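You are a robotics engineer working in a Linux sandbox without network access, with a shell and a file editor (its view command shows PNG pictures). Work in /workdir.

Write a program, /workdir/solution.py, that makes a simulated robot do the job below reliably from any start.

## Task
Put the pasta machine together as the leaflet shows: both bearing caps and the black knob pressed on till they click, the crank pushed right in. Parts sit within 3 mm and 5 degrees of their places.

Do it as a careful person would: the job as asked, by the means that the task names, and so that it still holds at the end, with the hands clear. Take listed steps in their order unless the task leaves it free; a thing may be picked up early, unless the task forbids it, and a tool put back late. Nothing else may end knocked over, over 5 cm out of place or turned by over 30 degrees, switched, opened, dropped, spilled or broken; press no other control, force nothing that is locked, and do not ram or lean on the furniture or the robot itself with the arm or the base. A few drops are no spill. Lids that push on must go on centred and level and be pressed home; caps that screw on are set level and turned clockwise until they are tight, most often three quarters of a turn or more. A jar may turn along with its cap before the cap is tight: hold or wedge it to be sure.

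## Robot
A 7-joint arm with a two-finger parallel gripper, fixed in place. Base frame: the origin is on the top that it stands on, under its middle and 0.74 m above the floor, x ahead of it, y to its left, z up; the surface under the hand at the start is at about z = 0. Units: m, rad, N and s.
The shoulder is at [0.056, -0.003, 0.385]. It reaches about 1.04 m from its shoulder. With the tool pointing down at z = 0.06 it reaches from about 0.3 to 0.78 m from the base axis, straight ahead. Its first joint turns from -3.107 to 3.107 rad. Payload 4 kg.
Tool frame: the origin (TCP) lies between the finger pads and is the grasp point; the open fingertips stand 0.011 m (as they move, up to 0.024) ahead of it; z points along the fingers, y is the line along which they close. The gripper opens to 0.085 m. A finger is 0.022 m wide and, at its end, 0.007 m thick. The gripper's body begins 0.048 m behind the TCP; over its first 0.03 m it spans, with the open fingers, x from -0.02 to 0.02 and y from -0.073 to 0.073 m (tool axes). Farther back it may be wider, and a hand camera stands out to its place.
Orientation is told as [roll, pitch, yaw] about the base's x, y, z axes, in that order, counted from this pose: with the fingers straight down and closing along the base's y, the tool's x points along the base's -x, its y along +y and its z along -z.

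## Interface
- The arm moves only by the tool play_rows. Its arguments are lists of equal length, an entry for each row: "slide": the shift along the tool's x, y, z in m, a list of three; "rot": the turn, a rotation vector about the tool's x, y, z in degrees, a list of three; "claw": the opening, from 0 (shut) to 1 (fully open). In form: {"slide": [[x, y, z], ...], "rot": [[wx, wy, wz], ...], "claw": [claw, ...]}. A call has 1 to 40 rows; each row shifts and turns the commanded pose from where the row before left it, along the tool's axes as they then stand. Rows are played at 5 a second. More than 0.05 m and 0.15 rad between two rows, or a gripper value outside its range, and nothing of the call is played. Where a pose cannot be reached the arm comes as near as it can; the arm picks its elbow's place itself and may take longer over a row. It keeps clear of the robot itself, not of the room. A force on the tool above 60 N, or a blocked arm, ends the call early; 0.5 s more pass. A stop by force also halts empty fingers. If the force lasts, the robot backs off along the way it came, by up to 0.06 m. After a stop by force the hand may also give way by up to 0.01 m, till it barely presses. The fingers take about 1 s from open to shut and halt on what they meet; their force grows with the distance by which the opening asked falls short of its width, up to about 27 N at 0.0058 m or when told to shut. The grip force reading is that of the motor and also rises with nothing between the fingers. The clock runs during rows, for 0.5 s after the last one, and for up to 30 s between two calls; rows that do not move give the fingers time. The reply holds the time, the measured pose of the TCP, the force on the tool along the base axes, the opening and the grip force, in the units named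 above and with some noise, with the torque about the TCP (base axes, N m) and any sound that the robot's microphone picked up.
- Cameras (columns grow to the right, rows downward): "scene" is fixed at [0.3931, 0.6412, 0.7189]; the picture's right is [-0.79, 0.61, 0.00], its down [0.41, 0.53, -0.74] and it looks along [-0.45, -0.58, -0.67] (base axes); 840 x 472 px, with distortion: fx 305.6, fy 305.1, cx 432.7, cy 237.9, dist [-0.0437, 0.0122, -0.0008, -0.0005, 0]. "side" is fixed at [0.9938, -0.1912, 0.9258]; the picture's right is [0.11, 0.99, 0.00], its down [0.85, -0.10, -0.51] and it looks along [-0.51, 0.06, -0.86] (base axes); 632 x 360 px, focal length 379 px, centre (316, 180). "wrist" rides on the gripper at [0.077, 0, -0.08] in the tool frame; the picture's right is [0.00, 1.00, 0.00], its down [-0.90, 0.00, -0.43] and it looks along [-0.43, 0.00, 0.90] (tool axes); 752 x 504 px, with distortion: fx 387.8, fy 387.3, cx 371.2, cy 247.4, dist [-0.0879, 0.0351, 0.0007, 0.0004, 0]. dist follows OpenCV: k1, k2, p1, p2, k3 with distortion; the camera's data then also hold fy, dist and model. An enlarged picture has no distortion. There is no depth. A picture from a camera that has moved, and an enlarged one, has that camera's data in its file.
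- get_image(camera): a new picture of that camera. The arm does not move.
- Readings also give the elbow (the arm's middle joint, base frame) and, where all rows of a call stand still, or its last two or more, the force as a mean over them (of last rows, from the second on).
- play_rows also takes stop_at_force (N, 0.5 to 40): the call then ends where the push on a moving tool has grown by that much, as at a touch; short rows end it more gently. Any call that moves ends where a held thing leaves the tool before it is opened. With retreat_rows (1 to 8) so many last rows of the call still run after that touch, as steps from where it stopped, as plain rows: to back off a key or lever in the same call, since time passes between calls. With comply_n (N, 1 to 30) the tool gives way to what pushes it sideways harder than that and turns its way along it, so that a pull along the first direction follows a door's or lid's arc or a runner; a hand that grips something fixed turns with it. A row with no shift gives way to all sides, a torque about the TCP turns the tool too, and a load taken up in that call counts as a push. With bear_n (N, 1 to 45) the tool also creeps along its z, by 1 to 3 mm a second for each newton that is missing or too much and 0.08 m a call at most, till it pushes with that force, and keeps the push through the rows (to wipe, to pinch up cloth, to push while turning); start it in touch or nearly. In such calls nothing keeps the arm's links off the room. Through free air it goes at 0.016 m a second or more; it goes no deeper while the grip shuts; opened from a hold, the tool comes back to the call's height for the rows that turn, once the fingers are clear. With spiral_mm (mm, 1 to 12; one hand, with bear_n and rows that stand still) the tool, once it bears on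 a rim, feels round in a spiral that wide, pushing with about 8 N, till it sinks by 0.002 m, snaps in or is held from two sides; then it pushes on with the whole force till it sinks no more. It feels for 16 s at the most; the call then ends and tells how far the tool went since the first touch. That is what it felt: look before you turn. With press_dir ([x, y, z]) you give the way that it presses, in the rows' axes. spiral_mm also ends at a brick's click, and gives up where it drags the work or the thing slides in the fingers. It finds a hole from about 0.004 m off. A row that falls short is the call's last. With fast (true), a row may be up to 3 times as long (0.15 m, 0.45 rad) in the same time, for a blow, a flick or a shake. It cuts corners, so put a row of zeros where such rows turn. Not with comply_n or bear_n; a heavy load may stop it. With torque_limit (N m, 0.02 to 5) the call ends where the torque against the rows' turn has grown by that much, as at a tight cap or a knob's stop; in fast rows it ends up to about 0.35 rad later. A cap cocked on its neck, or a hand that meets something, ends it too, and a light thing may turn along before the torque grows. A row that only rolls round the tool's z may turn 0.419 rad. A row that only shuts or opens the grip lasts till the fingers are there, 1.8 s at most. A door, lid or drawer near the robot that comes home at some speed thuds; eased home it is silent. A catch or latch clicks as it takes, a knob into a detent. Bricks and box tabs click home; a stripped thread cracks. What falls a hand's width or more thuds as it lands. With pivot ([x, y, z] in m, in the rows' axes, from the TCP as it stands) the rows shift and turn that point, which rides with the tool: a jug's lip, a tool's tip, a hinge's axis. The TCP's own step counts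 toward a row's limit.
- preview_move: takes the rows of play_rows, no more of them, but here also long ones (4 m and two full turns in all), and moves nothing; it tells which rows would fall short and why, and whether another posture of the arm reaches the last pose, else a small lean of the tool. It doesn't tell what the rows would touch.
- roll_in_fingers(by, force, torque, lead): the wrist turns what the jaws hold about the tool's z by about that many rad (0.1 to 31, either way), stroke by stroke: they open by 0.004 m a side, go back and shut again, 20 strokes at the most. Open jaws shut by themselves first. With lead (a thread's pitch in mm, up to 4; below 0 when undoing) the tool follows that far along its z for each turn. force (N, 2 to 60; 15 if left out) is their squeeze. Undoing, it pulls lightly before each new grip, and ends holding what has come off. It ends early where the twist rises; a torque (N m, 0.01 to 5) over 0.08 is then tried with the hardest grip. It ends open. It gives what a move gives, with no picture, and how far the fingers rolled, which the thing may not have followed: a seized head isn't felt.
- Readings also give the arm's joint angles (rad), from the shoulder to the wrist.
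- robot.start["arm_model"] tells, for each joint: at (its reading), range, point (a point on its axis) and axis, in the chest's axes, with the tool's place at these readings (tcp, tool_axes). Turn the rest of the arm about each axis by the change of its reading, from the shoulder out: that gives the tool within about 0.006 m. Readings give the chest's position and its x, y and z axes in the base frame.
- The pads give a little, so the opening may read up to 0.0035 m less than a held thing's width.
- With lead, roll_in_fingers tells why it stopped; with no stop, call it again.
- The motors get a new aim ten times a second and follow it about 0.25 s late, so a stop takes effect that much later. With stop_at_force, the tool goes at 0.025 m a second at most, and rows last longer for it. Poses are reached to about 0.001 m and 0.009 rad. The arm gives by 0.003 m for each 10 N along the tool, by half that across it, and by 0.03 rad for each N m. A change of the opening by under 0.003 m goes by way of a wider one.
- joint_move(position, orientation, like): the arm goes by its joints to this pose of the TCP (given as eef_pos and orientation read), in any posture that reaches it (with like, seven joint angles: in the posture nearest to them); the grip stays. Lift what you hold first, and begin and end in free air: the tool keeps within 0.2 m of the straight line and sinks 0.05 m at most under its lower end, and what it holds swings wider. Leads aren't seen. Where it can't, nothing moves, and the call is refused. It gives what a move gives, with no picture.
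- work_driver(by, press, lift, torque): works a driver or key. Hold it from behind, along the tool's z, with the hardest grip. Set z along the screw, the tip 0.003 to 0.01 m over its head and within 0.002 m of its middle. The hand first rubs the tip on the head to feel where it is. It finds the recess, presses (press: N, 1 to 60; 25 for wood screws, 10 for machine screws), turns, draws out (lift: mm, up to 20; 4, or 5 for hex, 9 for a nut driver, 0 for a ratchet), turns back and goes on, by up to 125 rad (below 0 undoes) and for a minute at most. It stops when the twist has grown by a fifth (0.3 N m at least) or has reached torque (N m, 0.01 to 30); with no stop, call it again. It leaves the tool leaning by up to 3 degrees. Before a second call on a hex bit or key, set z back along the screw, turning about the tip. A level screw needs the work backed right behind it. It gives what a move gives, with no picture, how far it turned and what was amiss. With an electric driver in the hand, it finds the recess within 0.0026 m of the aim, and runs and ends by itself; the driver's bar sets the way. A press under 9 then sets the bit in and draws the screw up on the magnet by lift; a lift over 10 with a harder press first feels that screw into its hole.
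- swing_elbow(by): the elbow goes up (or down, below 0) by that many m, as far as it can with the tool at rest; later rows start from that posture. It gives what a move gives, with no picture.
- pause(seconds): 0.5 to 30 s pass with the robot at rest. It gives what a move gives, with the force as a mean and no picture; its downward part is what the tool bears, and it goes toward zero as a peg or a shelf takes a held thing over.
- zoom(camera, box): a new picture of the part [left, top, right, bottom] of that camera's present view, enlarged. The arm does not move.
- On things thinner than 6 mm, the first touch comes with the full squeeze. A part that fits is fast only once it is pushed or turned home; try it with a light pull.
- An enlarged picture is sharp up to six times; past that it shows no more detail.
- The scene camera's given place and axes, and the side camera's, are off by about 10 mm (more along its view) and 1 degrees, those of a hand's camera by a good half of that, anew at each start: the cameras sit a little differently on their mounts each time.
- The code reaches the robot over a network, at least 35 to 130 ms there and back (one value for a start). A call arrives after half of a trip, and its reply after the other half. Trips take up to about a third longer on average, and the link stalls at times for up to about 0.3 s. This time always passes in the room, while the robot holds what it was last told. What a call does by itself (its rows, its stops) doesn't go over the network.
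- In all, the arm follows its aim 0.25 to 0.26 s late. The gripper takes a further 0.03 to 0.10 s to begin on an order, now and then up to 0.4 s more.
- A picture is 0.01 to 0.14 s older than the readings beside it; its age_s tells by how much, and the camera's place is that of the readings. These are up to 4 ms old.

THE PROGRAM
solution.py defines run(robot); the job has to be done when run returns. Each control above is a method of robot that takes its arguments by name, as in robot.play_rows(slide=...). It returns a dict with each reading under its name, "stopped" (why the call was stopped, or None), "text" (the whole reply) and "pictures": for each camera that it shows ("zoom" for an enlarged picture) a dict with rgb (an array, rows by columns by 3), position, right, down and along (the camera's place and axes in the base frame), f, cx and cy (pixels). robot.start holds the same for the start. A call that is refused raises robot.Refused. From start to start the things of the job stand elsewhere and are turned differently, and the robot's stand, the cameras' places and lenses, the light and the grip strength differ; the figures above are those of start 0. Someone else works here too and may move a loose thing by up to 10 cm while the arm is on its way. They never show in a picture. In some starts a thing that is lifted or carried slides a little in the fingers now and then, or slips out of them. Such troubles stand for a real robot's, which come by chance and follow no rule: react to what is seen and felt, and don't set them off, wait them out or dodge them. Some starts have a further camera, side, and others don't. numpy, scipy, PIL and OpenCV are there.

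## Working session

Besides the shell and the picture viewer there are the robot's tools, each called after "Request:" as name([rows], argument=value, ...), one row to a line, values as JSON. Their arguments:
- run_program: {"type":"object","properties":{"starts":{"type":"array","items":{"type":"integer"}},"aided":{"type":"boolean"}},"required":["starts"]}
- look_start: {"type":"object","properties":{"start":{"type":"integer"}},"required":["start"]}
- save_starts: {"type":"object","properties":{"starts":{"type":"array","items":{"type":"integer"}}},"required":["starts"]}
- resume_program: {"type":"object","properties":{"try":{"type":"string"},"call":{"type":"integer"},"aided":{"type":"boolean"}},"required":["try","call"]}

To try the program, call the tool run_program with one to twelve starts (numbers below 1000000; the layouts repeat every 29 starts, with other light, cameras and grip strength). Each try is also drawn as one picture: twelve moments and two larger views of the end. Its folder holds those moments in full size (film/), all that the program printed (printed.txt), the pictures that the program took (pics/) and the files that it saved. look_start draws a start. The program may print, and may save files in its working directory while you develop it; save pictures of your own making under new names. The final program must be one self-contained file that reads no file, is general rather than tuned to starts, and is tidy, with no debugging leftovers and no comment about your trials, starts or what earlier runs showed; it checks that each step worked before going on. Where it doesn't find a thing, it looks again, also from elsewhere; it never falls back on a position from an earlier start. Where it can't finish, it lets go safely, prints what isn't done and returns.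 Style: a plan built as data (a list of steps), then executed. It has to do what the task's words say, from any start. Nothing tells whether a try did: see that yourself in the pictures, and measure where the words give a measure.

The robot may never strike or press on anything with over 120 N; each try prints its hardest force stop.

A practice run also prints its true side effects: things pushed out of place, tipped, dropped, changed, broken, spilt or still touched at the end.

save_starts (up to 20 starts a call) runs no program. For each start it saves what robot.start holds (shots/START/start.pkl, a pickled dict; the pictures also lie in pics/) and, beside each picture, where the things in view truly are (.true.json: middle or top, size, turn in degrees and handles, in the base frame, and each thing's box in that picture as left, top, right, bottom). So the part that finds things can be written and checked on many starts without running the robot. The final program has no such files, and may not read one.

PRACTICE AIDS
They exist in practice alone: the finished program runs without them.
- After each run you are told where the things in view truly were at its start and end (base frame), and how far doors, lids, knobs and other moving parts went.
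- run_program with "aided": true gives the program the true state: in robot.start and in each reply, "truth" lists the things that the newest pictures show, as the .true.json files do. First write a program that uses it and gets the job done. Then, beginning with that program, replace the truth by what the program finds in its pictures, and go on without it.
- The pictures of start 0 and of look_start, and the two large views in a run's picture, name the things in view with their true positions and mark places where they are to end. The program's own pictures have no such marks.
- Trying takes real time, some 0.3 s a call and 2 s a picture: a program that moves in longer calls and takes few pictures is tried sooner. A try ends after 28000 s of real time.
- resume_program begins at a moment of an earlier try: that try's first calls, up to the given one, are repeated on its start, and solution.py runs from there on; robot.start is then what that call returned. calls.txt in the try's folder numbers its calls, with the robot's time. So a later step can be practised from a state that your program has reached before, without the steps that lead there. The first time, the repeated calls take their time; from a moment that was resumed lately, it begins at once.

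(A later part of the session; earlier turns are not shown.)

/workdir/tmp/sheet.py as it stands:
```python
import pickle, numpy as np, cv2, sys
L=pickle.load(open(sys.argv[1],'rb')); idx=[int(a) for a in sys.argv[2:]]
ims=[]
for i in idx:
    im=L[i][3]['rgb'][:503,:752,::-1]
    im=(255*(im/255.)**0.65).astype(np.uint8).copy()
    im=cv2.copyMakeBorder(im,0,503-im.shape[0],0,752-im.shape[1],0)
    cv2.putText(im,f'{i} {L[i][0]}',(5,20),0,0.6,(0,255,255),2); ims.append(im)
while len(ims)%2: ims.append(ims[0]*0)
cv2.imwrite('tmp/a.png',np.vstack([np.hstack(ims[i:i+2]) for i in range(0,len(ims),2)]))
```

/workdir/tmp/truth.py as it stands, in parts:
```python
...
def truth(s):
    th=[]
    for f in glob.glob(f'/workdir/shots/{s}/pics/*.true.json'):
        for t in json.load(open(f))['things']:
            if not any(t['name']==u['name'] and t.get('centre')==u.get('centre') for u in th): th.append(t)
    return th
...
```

```bash
cd /workdir; cat > tmp/lay.py <<'E'
import sys; sys.path.insert(0,'tmp')
from truth import *
from collections import defaultdict
R=defaultdict(list)
for s in range(29):
    th=truth(s)
    fr=[t for t in th if t['name']=='pasta machine frame']
    if not fr: print(s,'no frame',[t['name'] for t in th]); fr=dict(centre=[0.455,-0.1725,0.058],yaw=135)
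    else: fr=fr[0]
    a=np.radians(fr['yaw']); c,sn=np.cos(a),np.sin(a)
    M=np.array([[c,sn],[-sn,c]])
    for t in th:
        if 'centre' not in t: continue
        p=M@(np.array(t['centre'][:2])-fr['centre'][:2])-[0.0088,0.02]
        R[t['name']].append([*p,t['centre'][2],(t['yaw']-fr['yaw']+180)%360-180,t['tilt'],np.hypot(t['centre'][0]-0.06,t['centre'][1]),*t['size']])
np.set_printoptions(precision=3,suppress=True,linewidth=200)
for k,v in R.items():
    v=np.array(v); print(k,len(v)); print('  min',v.min(0)); print('  max',v.max(0)); print('  yaws',np.sort(v[:,3]).astype(int))
E
python3 tmp/lay.py; python3 - <<'E'
import pickle
P=pickle.load(open('tmp/parts_fit2.pkl','rb'))
for k,v in P.items(): print(k,type(v), {a:round(float(b),1) for a,b in v.items()} if isinstance(v,dict) else len(v))
E
cat shots/0/pics/*scene.true.json | head -c 1500
```

```text
7 no frame ['crumb tray', 'scraper', 'steel roller', 'scraper', 'steel roller', 'hopper', 'hopper lid', 'noodle attachment', 'crank', 'bearing cap', 'bearing cap', 'gap knob']
14 no frame ['crumb tray', 'scraper', 'steel roller', 'scraper', 'steel roller', 'hopper', 'hopper lid', 'noodle attachment', 'crank', 'bearing cap', 'bearing cap', 'gap knob']
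20 no frame ['crumb tray', 'scraper', 'steel roller', 'scraper', 'steel roller', 'hopper', 'hopper lid', 'noodle attachment', 'crank', 'bearing cap', 'bearing cap', 'gap knob']
22 no frame ['crumb tray', 'scraper', 'steel roller', 'scraper', 'steel roller', 'hopper', 'hopper lid', 'noodle attachment', 'crank', 'bearing cap', 'bearing cap', 'gap knob']
25 no frame ['crumb tray', 'scraper', 'steel roller', 'scraper', 'steel roller', 'hopper', 'hopper lid', 'noodle attachment', 'crank', 'bearing cap', 'bearing cap', 'gap knob']
26 no frame ['crumb tray', 'scraper', 'steel roller', 'scraper', 'steel roller', 'hopper', 'hopper lid', 'noodle attachment', 'crank', 'bearing cap', 'bearing cap', 'gap knob']
crumb tray 29
  min [  0.192  -0.192   0.01  -10.      0.      0.307   0.148   0.056   0.02 ]
  max [ 0.314 -0.152  0.01  17.     0.     0.378  0.148  0.056  0.02 ]
  yaws [-10  -8  -8  -7  -6  -5  -4  -4  -3  -2  -1   0   0   0   0   0   1   1   1   2   3   4   5   7   8   8  10  11  17]
scraper 58
  min [ -0.332  -0.207   0.012 -15.      0.      0.64    0.182   0.016   0.024]
  max [-0.147 -0.091  0.012 14.     0.     0.783  0.182  0.016  0.024]
  yaws [-15 -14 -14 -12 -11 -11 -11 -10  -8  -6  -6  -5  -5  -4  -4  -4  -3  -2  -2  -1  -1  -1  -1  -1   0   0   0   0   0   0   0   0   1   1   1   1   2   2   3   3   3   3   3   4   4   5   5   5   5
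   5   7   7   9   9  10  11  12  14]
steel roller 58
  min [  -0.326   -0.071    0.02  -113.      90.       0.657    0.025    0.025    0.182]
  max [ -0.25    0.026   0.02  -71.     90.      0.743   0.025   0.025   0.182]
  yaws [-113 -113  -99  -99  -97  -97  -96  -96  -95  -95  -93  -93  -93  -93  -93  -93  -92  -92  -91  -91  -91  -91  -90  -90  -90  -90  -89  -89  -89  -89  -88  -88  -87  -87  -87  -87  -84  -84  -84
  -84  -82  -82  -81  -81  -80  -80  -79  -79  -78  -78  -76  -76  -75  -75  -74  -74  -71  -71]
hopper 29
  min [ -0.323   0.091   0.023 -19.      0.      0.563   0.19    0.054   0.046]
  max [-0.173  0.175  0.023 15.     0.     0.718  0.19   0.054  0.046]
  yaws [-19 -16 -14 -11 -10 -10  -9  -7  -6  -4  -3  -2  -1  -1  -1  -1   0   0   1   2   4   5   6   7   9  10  11  13  15]
hopper lid 29
  min [  0.215  -0.085   0.017 -10.      0.      0.238   0.146   0.056   0.033]
  max [ 0.313 -0.052  0.017 12.     0.     0.298  0.146  0.056  0.033]
  yaws [-10 -10  -7  -6  -6  -4  -4  -4  -3  -2  -2  -2  -2  -2  -1   0   0   0   0   1   3   3   4   4   5   8  11  12  12]
noodle attachment 29
  min [  0.241   0.003   0.026 -13.      0.      0.133   0.2     0.048   0.051]
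  max [ 0.325  0.038  0.026 10.     0.     0.205  0.2    0.048  0.051]
  yaws [-13 -10 -10 -10  -8  -7  -7  -6  -6  -5  -5  -5  -4  -2  -2  -1  -1   0   0   1   2   2   3   4   5   5   6   6  10]
crank 29
  min [  0.104   0.121   0.009 -38.     88.      0.162   0.126   0.022   0.085]
  max [ 0.231  0.252  0.009 36.    88.     0.308  0.126  0.022  0.085]
  yaws [-38 -34 -28 -22 -21 -19 -18 -16 -15  -6  -6  -5  -5  -3  -1   0   2   3   4   9  13  19  23  24  25  28  32  32  36]
bearing cap 58
  min [-0.069 -0.202  0.021 52.     0.     0.371  0.016  0.054  0.042]
  max [  0.146  -0.128   0.021 123.      0.      0.568   0.016   0.054   0.042]
  yaws [ 52  54  57  62  62  67  68  69  74  74  76  77  78  78  80  81  83  83  83  84  85  85  86  86  87  87  88  88  89  89  90  91  92  93  93  96  98  99 100 102 102 104 105 106 106 108 108 109 109
 110 111 111 111 111 112 117 120 123]
gap knob 29
  min [  -0.187   -0.197    0.01  -179.       0.       0.563    0.032    0.032    0.02 ]
  max [ -0.064  -0.045   0.01  178.      0.      0.642   0.032   0.032   0.02 ]
  yaws [-179 -178 -178 -178 -177 -172 -161 -160 -160 -156 -153 -151 -150  146  146  150  155  156  162  164  170  172  173  173  173  176  178  178  178]
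leaflet 12
  min [-0.304  0.261  0.133 -7.     0.     0.526  0.42   0.193  0.265]
  max [-0.103  0.348  0.133  9.     0.     0.703  0.42   0.193  0.265]
  yaws [-7 -5 -5 -3 -3 -2 -1 -1  2  2  7  9]
pasta machine frame 23
  min [-0.009 -0.02   0.058  0.     0.     0.431  0.268  0.16   0.115]
  max [-0.009 -0.02   0.058  0.     0.     0.452  0.268  0.16   0.115]
  yaws [0 0 0 0 0 0 0 0 0 0 0 0 0 0 0 0 0 0 0 0 0 0 0]
roller rest 7
  min [-0.325 -0.039  0.007 -6.     0.     0.662  0.126  0.11   0.013]
  max [-0.257 -0.004  0.007  8.     0.     0.731  0.126  0.11   0.013]
  yaws [-6 -3 -3 -1 -1  3  8]
tray <class 'dict'> {'x': 73.4, 'y': 27.8, 'z': 20.3, 'w': 2.2, 'c': 2.5, 'r': 1.6, 'f': 2.9, 'z0': -0.2}
lid <class 'dict'> {'x': 72.8, 'y': 27.7, 'z0': 6.0, 'z1': 9.4, 'ux': 67.5, 'uy': 22.3, 'nr': 7.6, 'nz': 17.0, 'hz': 18.8, 'hr': 10.9, 'tz': 31.5, 'tc': 1.4}
cap <class 'dict'> {'x': 7.7, 'y': 26.9, 'z0': 13.6, 'z1': 29.5, 'r': 1.4, 'pr': 4.0, 'pz': 41.7, 'pc': 2.2, 'pd': 1.5, 'lx': 7.1, 'l0': 8.7, 'l1': 18.2, 'lc': 2.4, 'ld': 1.1, 'le': -0.0}
knob <class 'dict'> {'r': 15.9, 'z': 19.4, 'c': 0.3}
scraper <class 'dict'> {'x': 74.2, 'y': 8.0, 'z0': 9.5, 'z1': 15.0, 'ty': 2.3, 'bi': 76.7, 'bo': 90.7, 'by': 4.9, 'bz': 23.4, 'c': 1.4, 'd': 1.5, 'e': -0.2, 'ny': 4.7, 'nz': 12.6, 'nz0': 1.4}
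roller <class 'dict'> {'x': 74.8, 'r': 12.6, 'c': 0.1, 'j': 5.0, 'e': 91.1, 'd': 1.9, 'f': 1.2}
hopper <class 'dict'> {'x': 72.0, 'y0': 18.0, 'y1': 26.9, 'z': 45.5, 'w': 2.9, 'ex': 95.1, 'ey': 11.9, 'e0': 18.1, 'e1': 23.5, 'hx': 84.3, 'hr': 4.6}
noodle <class 'dict'> {'x0': 65.9, 'x1': 74.9, 'ry': 23.6, 'rz': 49.5, 'rr': 2.2, 'y': 23.8, 'w': 2.7, 'z': 43.9, 'z0': -0.6, 'cz': 5.0, 'ex': 99.8, 'ey': 10.9, 'e0': 24.5, 'e1': 31.9, 'hx': 89.0, 'hr': 4.6}
crank <class 'dict'> {'r': 5.0, 'd': 1.2, 'c': 0.2, 'ax': 55.7, 'ay': 68.2, 'b': 5.2, 'h0': 68.3, 'r0': 8.0, 'h1': 101.2, 'r1': 10.9, 'h2': 125.3, 'r2': 9.1, 'hc': 1.1}
{"time_s": 0.0, "things": [{"name": "crumb tray", "centre": [0.391, 0.101, 0.01], "size": [0.148, 0.056, 0.02], "yaw": 142.0, "tilt": 0, "foot_top_z": [0.0, 0.02], "box": [279, 321, 341, 344]}, {"name": "scraper", "centre": [0.745, -0.231, 0.012], "size": [0.182, 0.016, 0.024], "yaw": 124.0, "tilt": 0, "foot_top_z": [0.0, 0.024], "box": [121, 305, 175, 329]}, {"name": "steel roller", "centre": [0.66, -0.338, 0.02], "size": [0.025, 0.025, 0.182], "yaw": 40.0, "tilt": 90, "foot_top_z": [0.007, 0.034], "box": [152, 270, 201, 286]}, {"name": "scraper", "centre": [0.703, -0.27, 0.012], "size": [0.182, 0.016, 0.024], "yaw": 138.0, "tilt": 0, "foot_top_z": [0.0, 0.024], "box": [133, 294, 195, 307]}, {"name": "steel roller", "centre": [0.615, -0.376, 0.02], "size": [0.025, 0.025, 0.182], "yaw": 40.0, "tilt": 90, "foot_top_z": [0.007, 0.034], "box": [167, 257, 214, 271]}, {"name": "hopper", "centre": [0.582, -0.459, 0.023], "size": [0.19, 0.054, 0.046], "yaw": 129.0, "tilt": 0, "foot_top_z": [0.0, 0.046], "box": [171, 233, 222, 256]}, {"name": "hopper lid", "centre": [0.325, 0.04, 0.017], "size": [0.146, 0.056, 0.033], "yaw": 143.0, "tilt": 0, "foot_top_z": [0.0, 0.033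], "box": [297, 297, 352, 315]}, {"name": "noodle attachment", "centre": [0.223, 0.017, 0.026], "size": [0.2, 0.048, 0.051], "yaw": 130.0, "tilt": 0, "foot_top_z": [0.0, 0.051], "box": [320, 265, 385, 295]}, {"name": "crank", "centre": [0.187, -0.269, 0.009], "size": [0.126, 0.022, 0.085], "yaw": 138.0, "tilt": 88, "foot
```

```bash
cd /workdir; python3 tmp/sheet.py runs/006_start0/log.pkl 13 22 29 21 131 142 && cp tmp/a.png tmp/b.png; python3 tmp/sheet.py runs/007_start0/log.pkl 9 11 13 17 19 23
```

```text
(no output)
```

View /workdir/tmp/b.png

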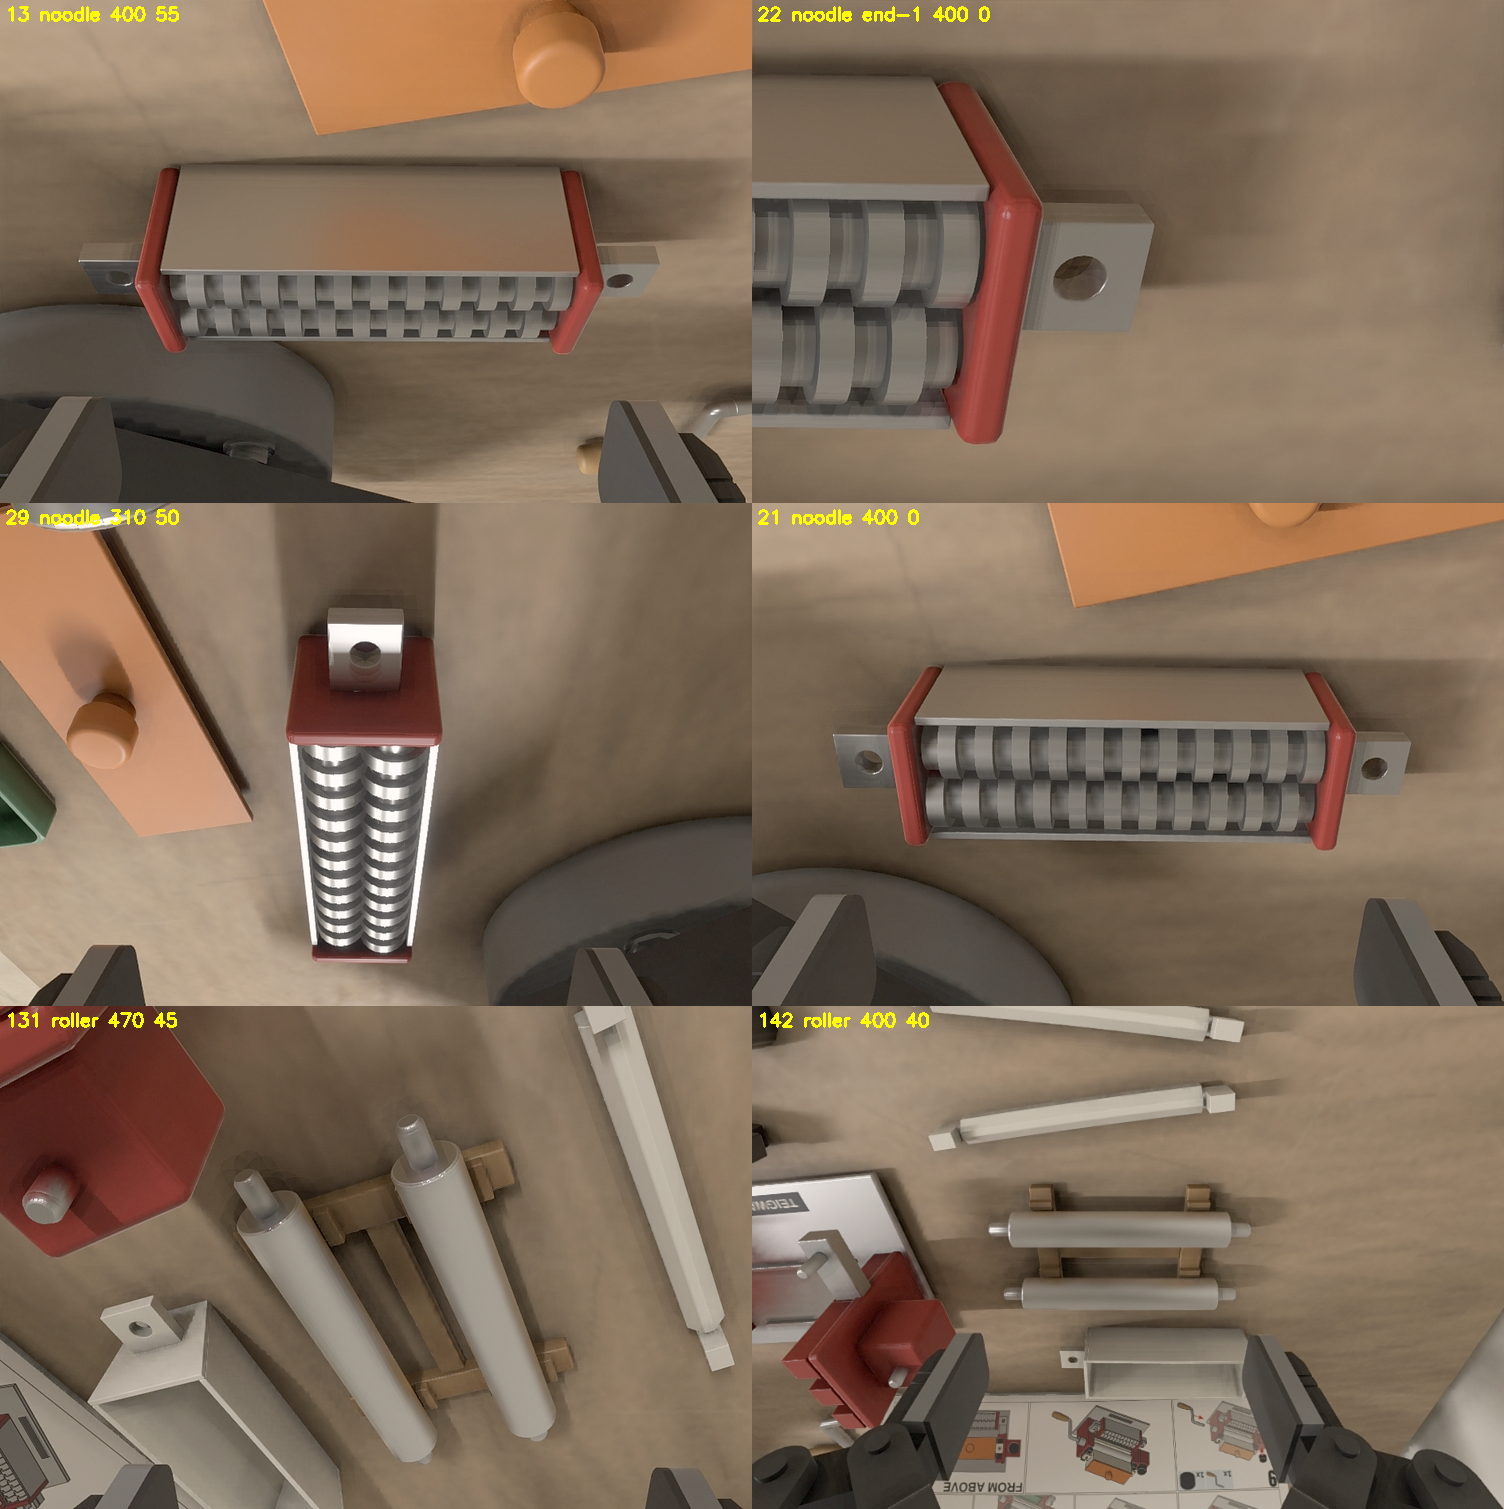

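View /workdir/tmp/a.png

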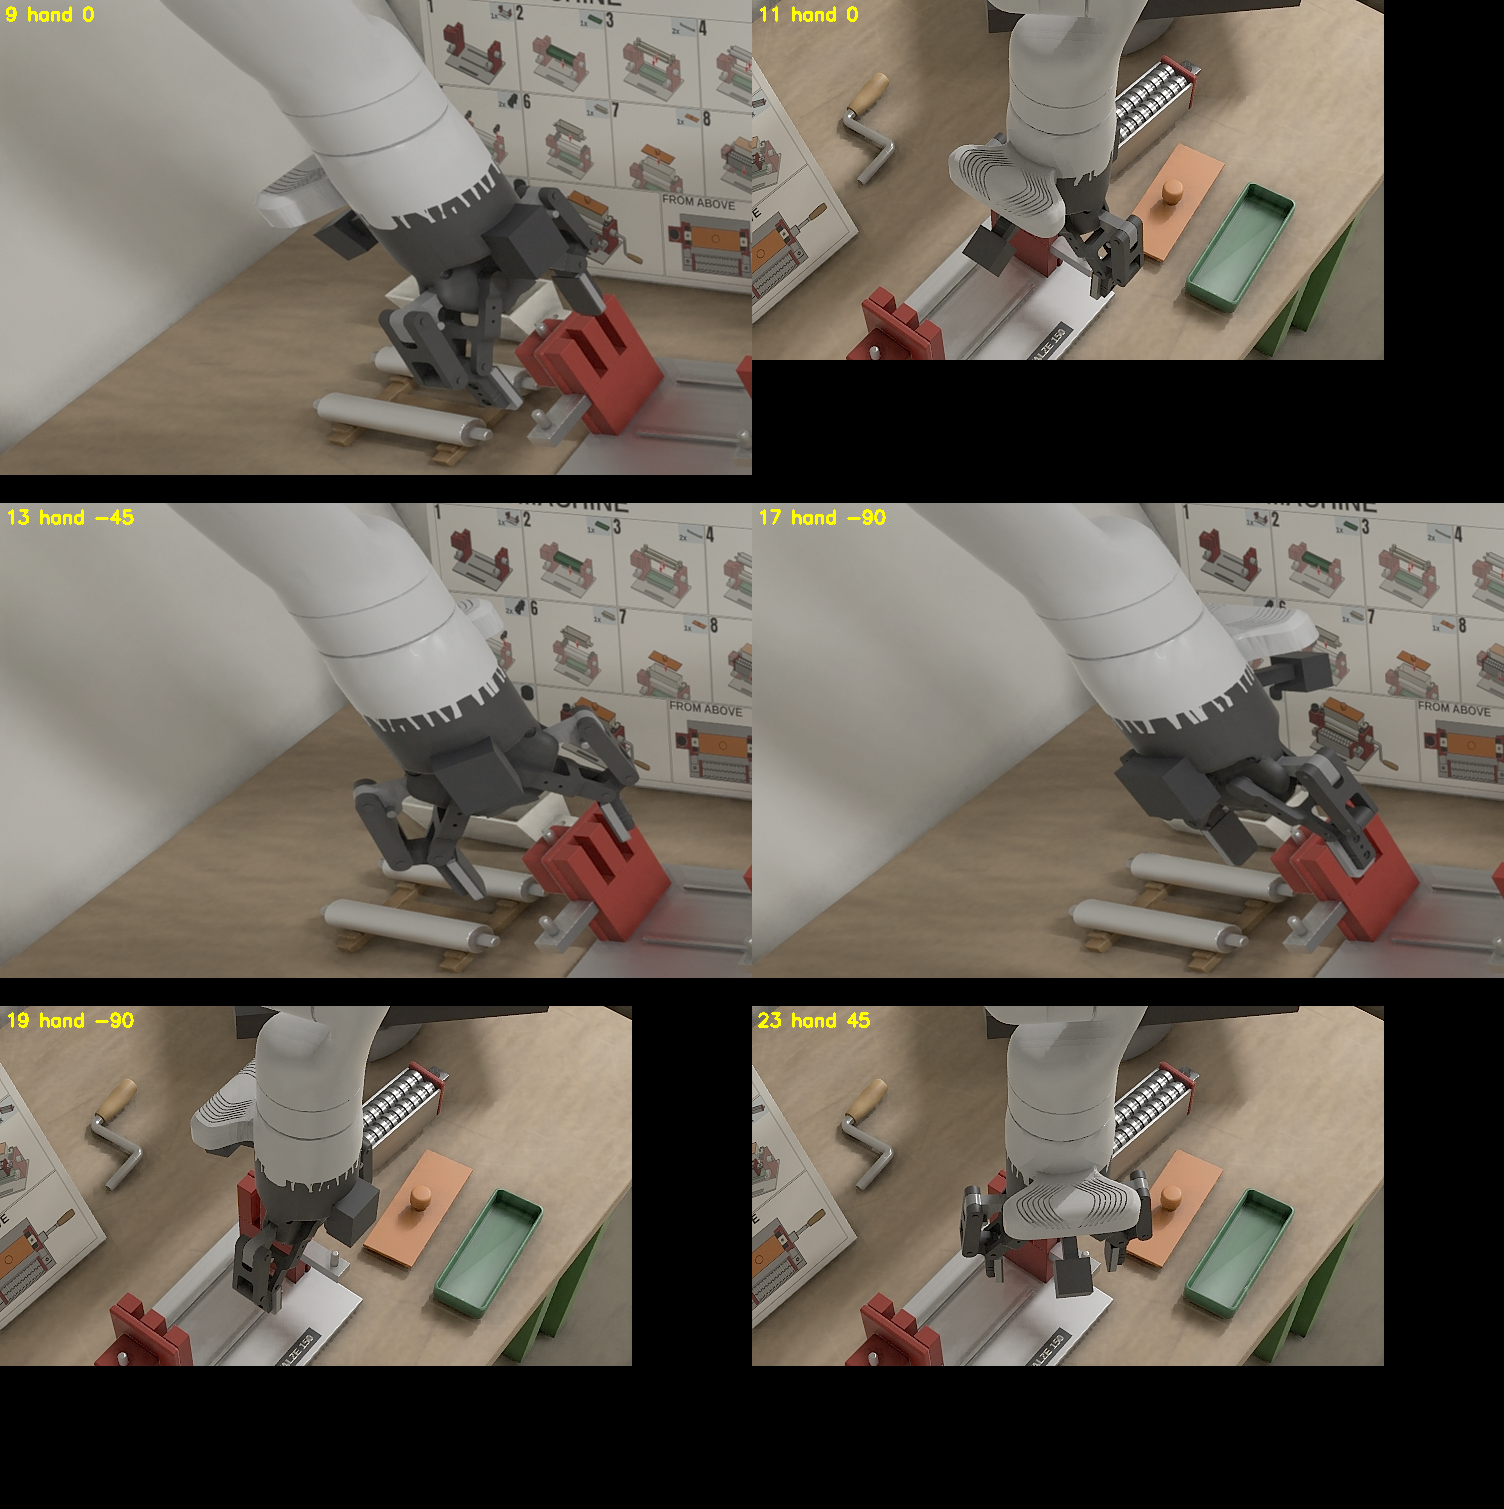

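```bash
cd /workdir; python3 - <<'E'
import pickle,numpy as np
np.set_printoptions(precision=4,suppress=True,linewidth=200)
for s in (0,6):
    d=pickle.load(open(f'shots/{s}/start.pkl','rb'))
    print([k for k in d]); m=d['arm_model']
    for k,v in m.items(): print(k,np.array(v))
    print(d['text'][:900])
for s in range(29):
    d=pickle.load(open(f'shots/{s}/start.pkl','rb')); m=d['arm_model']; P=np.array(m['point'])
    print(s,np.array(d['chest position']),P[0],np.array(d['eef_pos']),np.array(d['joint angles'])[[0,2,6]],list(d['pictures']))
E
```

```text
['stopped', 'text', 'time_s', 'eef_pos', 'orientation', 'contact_force', 'torque', 'finger_gap', 'grasp_force', 'joint angles', 'elbow', 'chest position', 'chest axes', 'pictures', 'arm_model']
at [-0.9062  0.203   0.0806  1.7113 -0.0171  1.2277 -2.1503]
range [[-3.0543  3.0543]
 [-2.1991  2.1991]
 [-3.0543  3.0543]
 [ 0.0349  2.5307]
 [-3.0543  3.0543]
 [-2.042   2.042 ]
 [-3.0543  3.0543]]
point [[ 0.06    0.     -0.1283]
 [ 0.0558 -0.0033  0.    ]
 [ 0.0769 -0.0406  0.2061]
 [ 0.1084 -0.0705  0.4121]
 [ 0.2213 -0.2312  0.3419]
 [ 0.2761 -0.3145  0.3063]
 [ 0.2762 -0.3145  0.1388]]
axis [[ 0.      0.      1.    ]
 [ 0.7871  0.6168  0.    ]
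 [-0.1244  0.1587 -0.9795]
 [ 0.8332  0.5527 -0.0162]
 [-0.5161  0.7878  0.3361]
 [ 0.8365  0.548  -0.0001]
 [-0.0001  0.0003  1.    ]]
slides [False False False False False False False]
tcp [ 0.2763 -0.3145 -0.0032]
tool_axes [[-1.     -0.0005 -0.0001]
 [-0.0005  1.     -0.0003]
 [ 0.0001 -0.0003 -1.    ]]
time_s: 0.0
eef_pos: [0.2762, -0.3145, 0.3815]
orientation: [0.0, 0.0, 0.0]
contact_force: [-0.4, 0.3, 0.1]
torque: [-0.03, 0.03, 0.02]
finger_gap: 0.0851
grasp_force: 0.1
joint angles: [-0.906, 0.202, 0.08, 1.712, -0.017, 1.227, -2.15]
elbow: [0.1086, -0.0709, 0.7954]
chest position: [-0.0, -0.0001, 0.3848]
chest axes: [[1.0, 0.0004, 0.0], [-0.0004, 1.0, 0.0], [0.0, 0.0, 1.0]]
['stopped', 'text', 'time_s', 'eef_pos', 'orientation', 'contact_force', 'torque', 'finger_gap', 'grasp_force', 'joint angles', 'elbow', 'chest position', 'chest axes', 'pictures', 'arm_model']
at [-0.0124  0.4466 -0.6248  1.7554  0.2984  1.035   2.4215]
range [[-3.0543  3.0543]
 [-2.1991  2.1991]
 [-3.0543  3.0543]
 [ 0.0349  2.5307]
 [-3.0543  3.0543]
 [-2.042   2.042 ]
 [-3.0543  3.0543]]
point [[ 0.06    0.     -0.1283]
 [ 0.0599 -0.0054  0.    ]
 [ 0.1507 -0.0129  0.1898]
 [ 0.2383 -0.0088  0.3811]
 [ 0.3698  0.1146  0.2764]
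 [ 0.4382  0.1748  0.2224]
 [ 0.4382  0.175   0.0549]]
axis [[ 0.      0.      1.    ]
 [ 0.0124  0.9999  0.    ]
 [-0.432   0.0053 -0.9019]
 [-0.5175  0.8175  0.2527]
 [-0.6468 -0.567   0.51  ]
 [-0.6593  0.7519 -0.0002]
 [-0.0006 -0.0003  1.    ]]
slides [False False False False False False False]
tcp [ 0.4383  0.175  -0.0871]
tool_axes [[-1.      0.0002 -0.0006]
 [ 0.0002  1.      0.0003]
 [ 0.0006  0.0003 -1.    ]]
time_s: 0.0
eef_pos: [0.4382, 0.175, 0.2977]
orientation: [0.0, 0.0, 0.0]
contact_force: [-0.2, 0.4, -0.1]
torque: [-0.01, 0.03, -0.02]
finger_gap: 0.0852
grasp_force: 0.0
joint angles: [-0.012, 0.447, -0.625, 1.756, 0.298, 1.035, 2.421]
elbow: [0.2378, -0.0086, 0.768]
chest position: [-0.0, 0.0, 0.3848]
chest axes: [[1.0, 0.0, 0.0], [0.0, 1.0, 0.0], [0.0, 0.0, 1.0]]
0 [-0.     -0.0001  0.3848] [ 0.06    0.     -0.1283] [ 0.2762 -0.3145  0.3815] [-0.906  0.08  -2.15 ] ['scene', 'wrist', 'side']
1 [-0.0002 -0.      0.3847] [ 0.06    0.     -0.1283] [ 0.362  -0.326   0.3606] [-0.782  0.063 -2.292] ['scene', 'wrist', 'side']
2 [-0.0001 -0.0002  0.3848] [ 0.06    0.     -0.1283] [ 0.5323 -0.1099  0.3357] [ 0.3    0.88  -2.515] ['scene', 'wrist', 'side']
3 [0.    0.    0.385] [ 0.06    0.     -0.1283] [0.4231 0.1142 0.3216] [-0.419 -1.002  2.414] ['scene', 'wrist', 'side']
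4 [0.     0.     0.3847] [ 0.06    0.     -0.1283] [0.5253 0.1389 0.3283] [-0.22  -0.878  2.436] ['scene', 'wrist', 'side']
5 [-0.     -0.0001  0.3847] [ 0.06    0.     -0.1283] [0.5467 0.0892 0.313 ] [-0.354 -0.969  2.477] ['scene', 'wrist', 'side']
6 [-0.      0.      0.3848] [ 0.06    0.     -0.1283] [0.4382 0.175  0.2977] [-0.012 -0.625  2.421] ['scene', 'wrist', 'side']
7 [ 0.0001 -0.0001  0.3848] [ 0.06    0.     -0.1283] [0.4816 0.2516 0.3352] [ 0.222 -0.513  2.379] ['scene', 'wrist', 'side']
8 [0.0001 0.0002 0.3848] [ 0.06    0.     -0.1283] [ 0.5091 -0.0443  0.3824] [ 0.408  0.763 -2.759] ['scene', 'wrist', 'side']
9 [0.     0.     0.3849] [ 0.06    0.     -0.1283] [0.5204 0.1279 0.3474] [-0.264 -0.915  2.457] ['scene', 'wrist', 'side']
10 [-0.      0.0001  0.3849] [ 0.06    0.     -0.1283] [0.543  0.0261 0.2933] [-0.541 -1.077  2.513] ['scene', 'wrist', 'side']
11 [0.0001 0.0001 0.3847] [ 0.06    0.     -0.1283] [ 0.2811 -0.3596  0.3007] [-0.935  0.119 -2.068] ['scene', 'wrist', 'side']
12 [-0.      0.0002  0.3848] [ 0.06    0.     -0.1283] [ 0.3285 -0.4162  0.3535] [-0.834  0.265 -2.032] ['scene', 'wrist', 'side']
13 [ 0.0002 -0.      0.3847] [ 0.06    0.     -0.1283] [ 0.2924 -0.355   0.348 ] [-0.944  0.068 -2.122] ['scene', 'wrist', 'side']
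14 [-0.      0.      0.3848] [ 0.06    0.     -0.1283] [0.5048 0.3106 0.312 ] [ 0.492 -0.208  2.438] ['scene', 'wrist', 'side']
15 [ 0.0001 -0.      0.3849] [ 0.06    0.     -0.1283] [ 0.515  -0.173   0.2906] [ 0.068  0.696 -2.426] ['scene', 'wrist', 'side']
16 [-0.     -0.      0.3847] [ 0.06    0.     -0.1283] [0.5055 0.075  0.3054] [-0.457 -1.03   2.445] ['scene', 'wrist', 'side']
17 [ 0.     -0.0001  0.3849] [ 0.06    0.     -0.1283] [ 0.3561 -0.2291  0.3321] [-0.401  0.325 -2.384] ['scene', 'wrist', 'side']
18 [-0.0001  0.0001  0.3847] [ 0.06    0.     -0.1283] [0.45   0.0949 0.3857] [-0.391 -0.869  2.616] ['scene', 'wrist', 'side']
19 [-0.0001  0.0001  0.3849] [ 0.06    0.     -0.1283] [ 0.4242 -0.3397  0.3477] [-0.641  0.182 -2.313] ['scene', 'wrist', 'side']
20 [0.0001 0.0002 0.3848] [ 0.06    0.     -0.1283] [0.4833 0.2481 0.3633] [ 0.293 -0.379  2.461] ['scene', 'wrist', 'side']
21 [-0.0001 -0.0001  0.3848] [ 0.06    0.     -0.1283] [ 0.4542 -0.2989  0.3512] [-0.485  0.267 -2.379] ['scene', 'wrist', 'side']
22 [0.0001 0.     0.3848] [ 0.06    0.     -0.1283] [0.462  0.2861 0.3854] [ 0.476 -0.227  2.44 ] ['scene', 'wrist', 'side']
23 [-0.    -0.     0.385] [ 0.06    0.     -0.1283] [ 0.452  -0.1111  0.3698] [ 0.244  0.7   -2.641] ['scene', 'wrist', 'side']
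24 [ 0.0001 -0.0002  0.3848] [ 0.06    0.     -0.1283] [0.4508 0.0923 0.3859] [-0.611 -1.382  2.314] ['scene', 'wrist', 'side']
25 [ 0.0001 -0.      0.3848] [ 0.06    0.     -0.1283] [0.4473 0.3085 0.3782] [ 0.585 -0.138  2.419] ['scene', 'wrist', 'side']
26 [ 0.     -0.0001  0.385 ] [ 0.06    0.     -0.1283] [0.522  0.1512 0.3578] [-0.173 -0.841  2.461] ['scene', 'wrist', 'side']
27 [-0.0002 -0.      0.3848] [ 0.06    0.     -0.1283] [ 0.4412 -0.3172  0.2787] [-0.543  0.244 -2.32 ] ['scene', 'wrist', 'side']
28 [-0.      0.0001  0.3847] [ 0.06    0.     -0.1283] [ 0.4991 -0.2147  0.3556] [-0.096  0.581 -2.445] ['scene', 'wrist', 'side']
```

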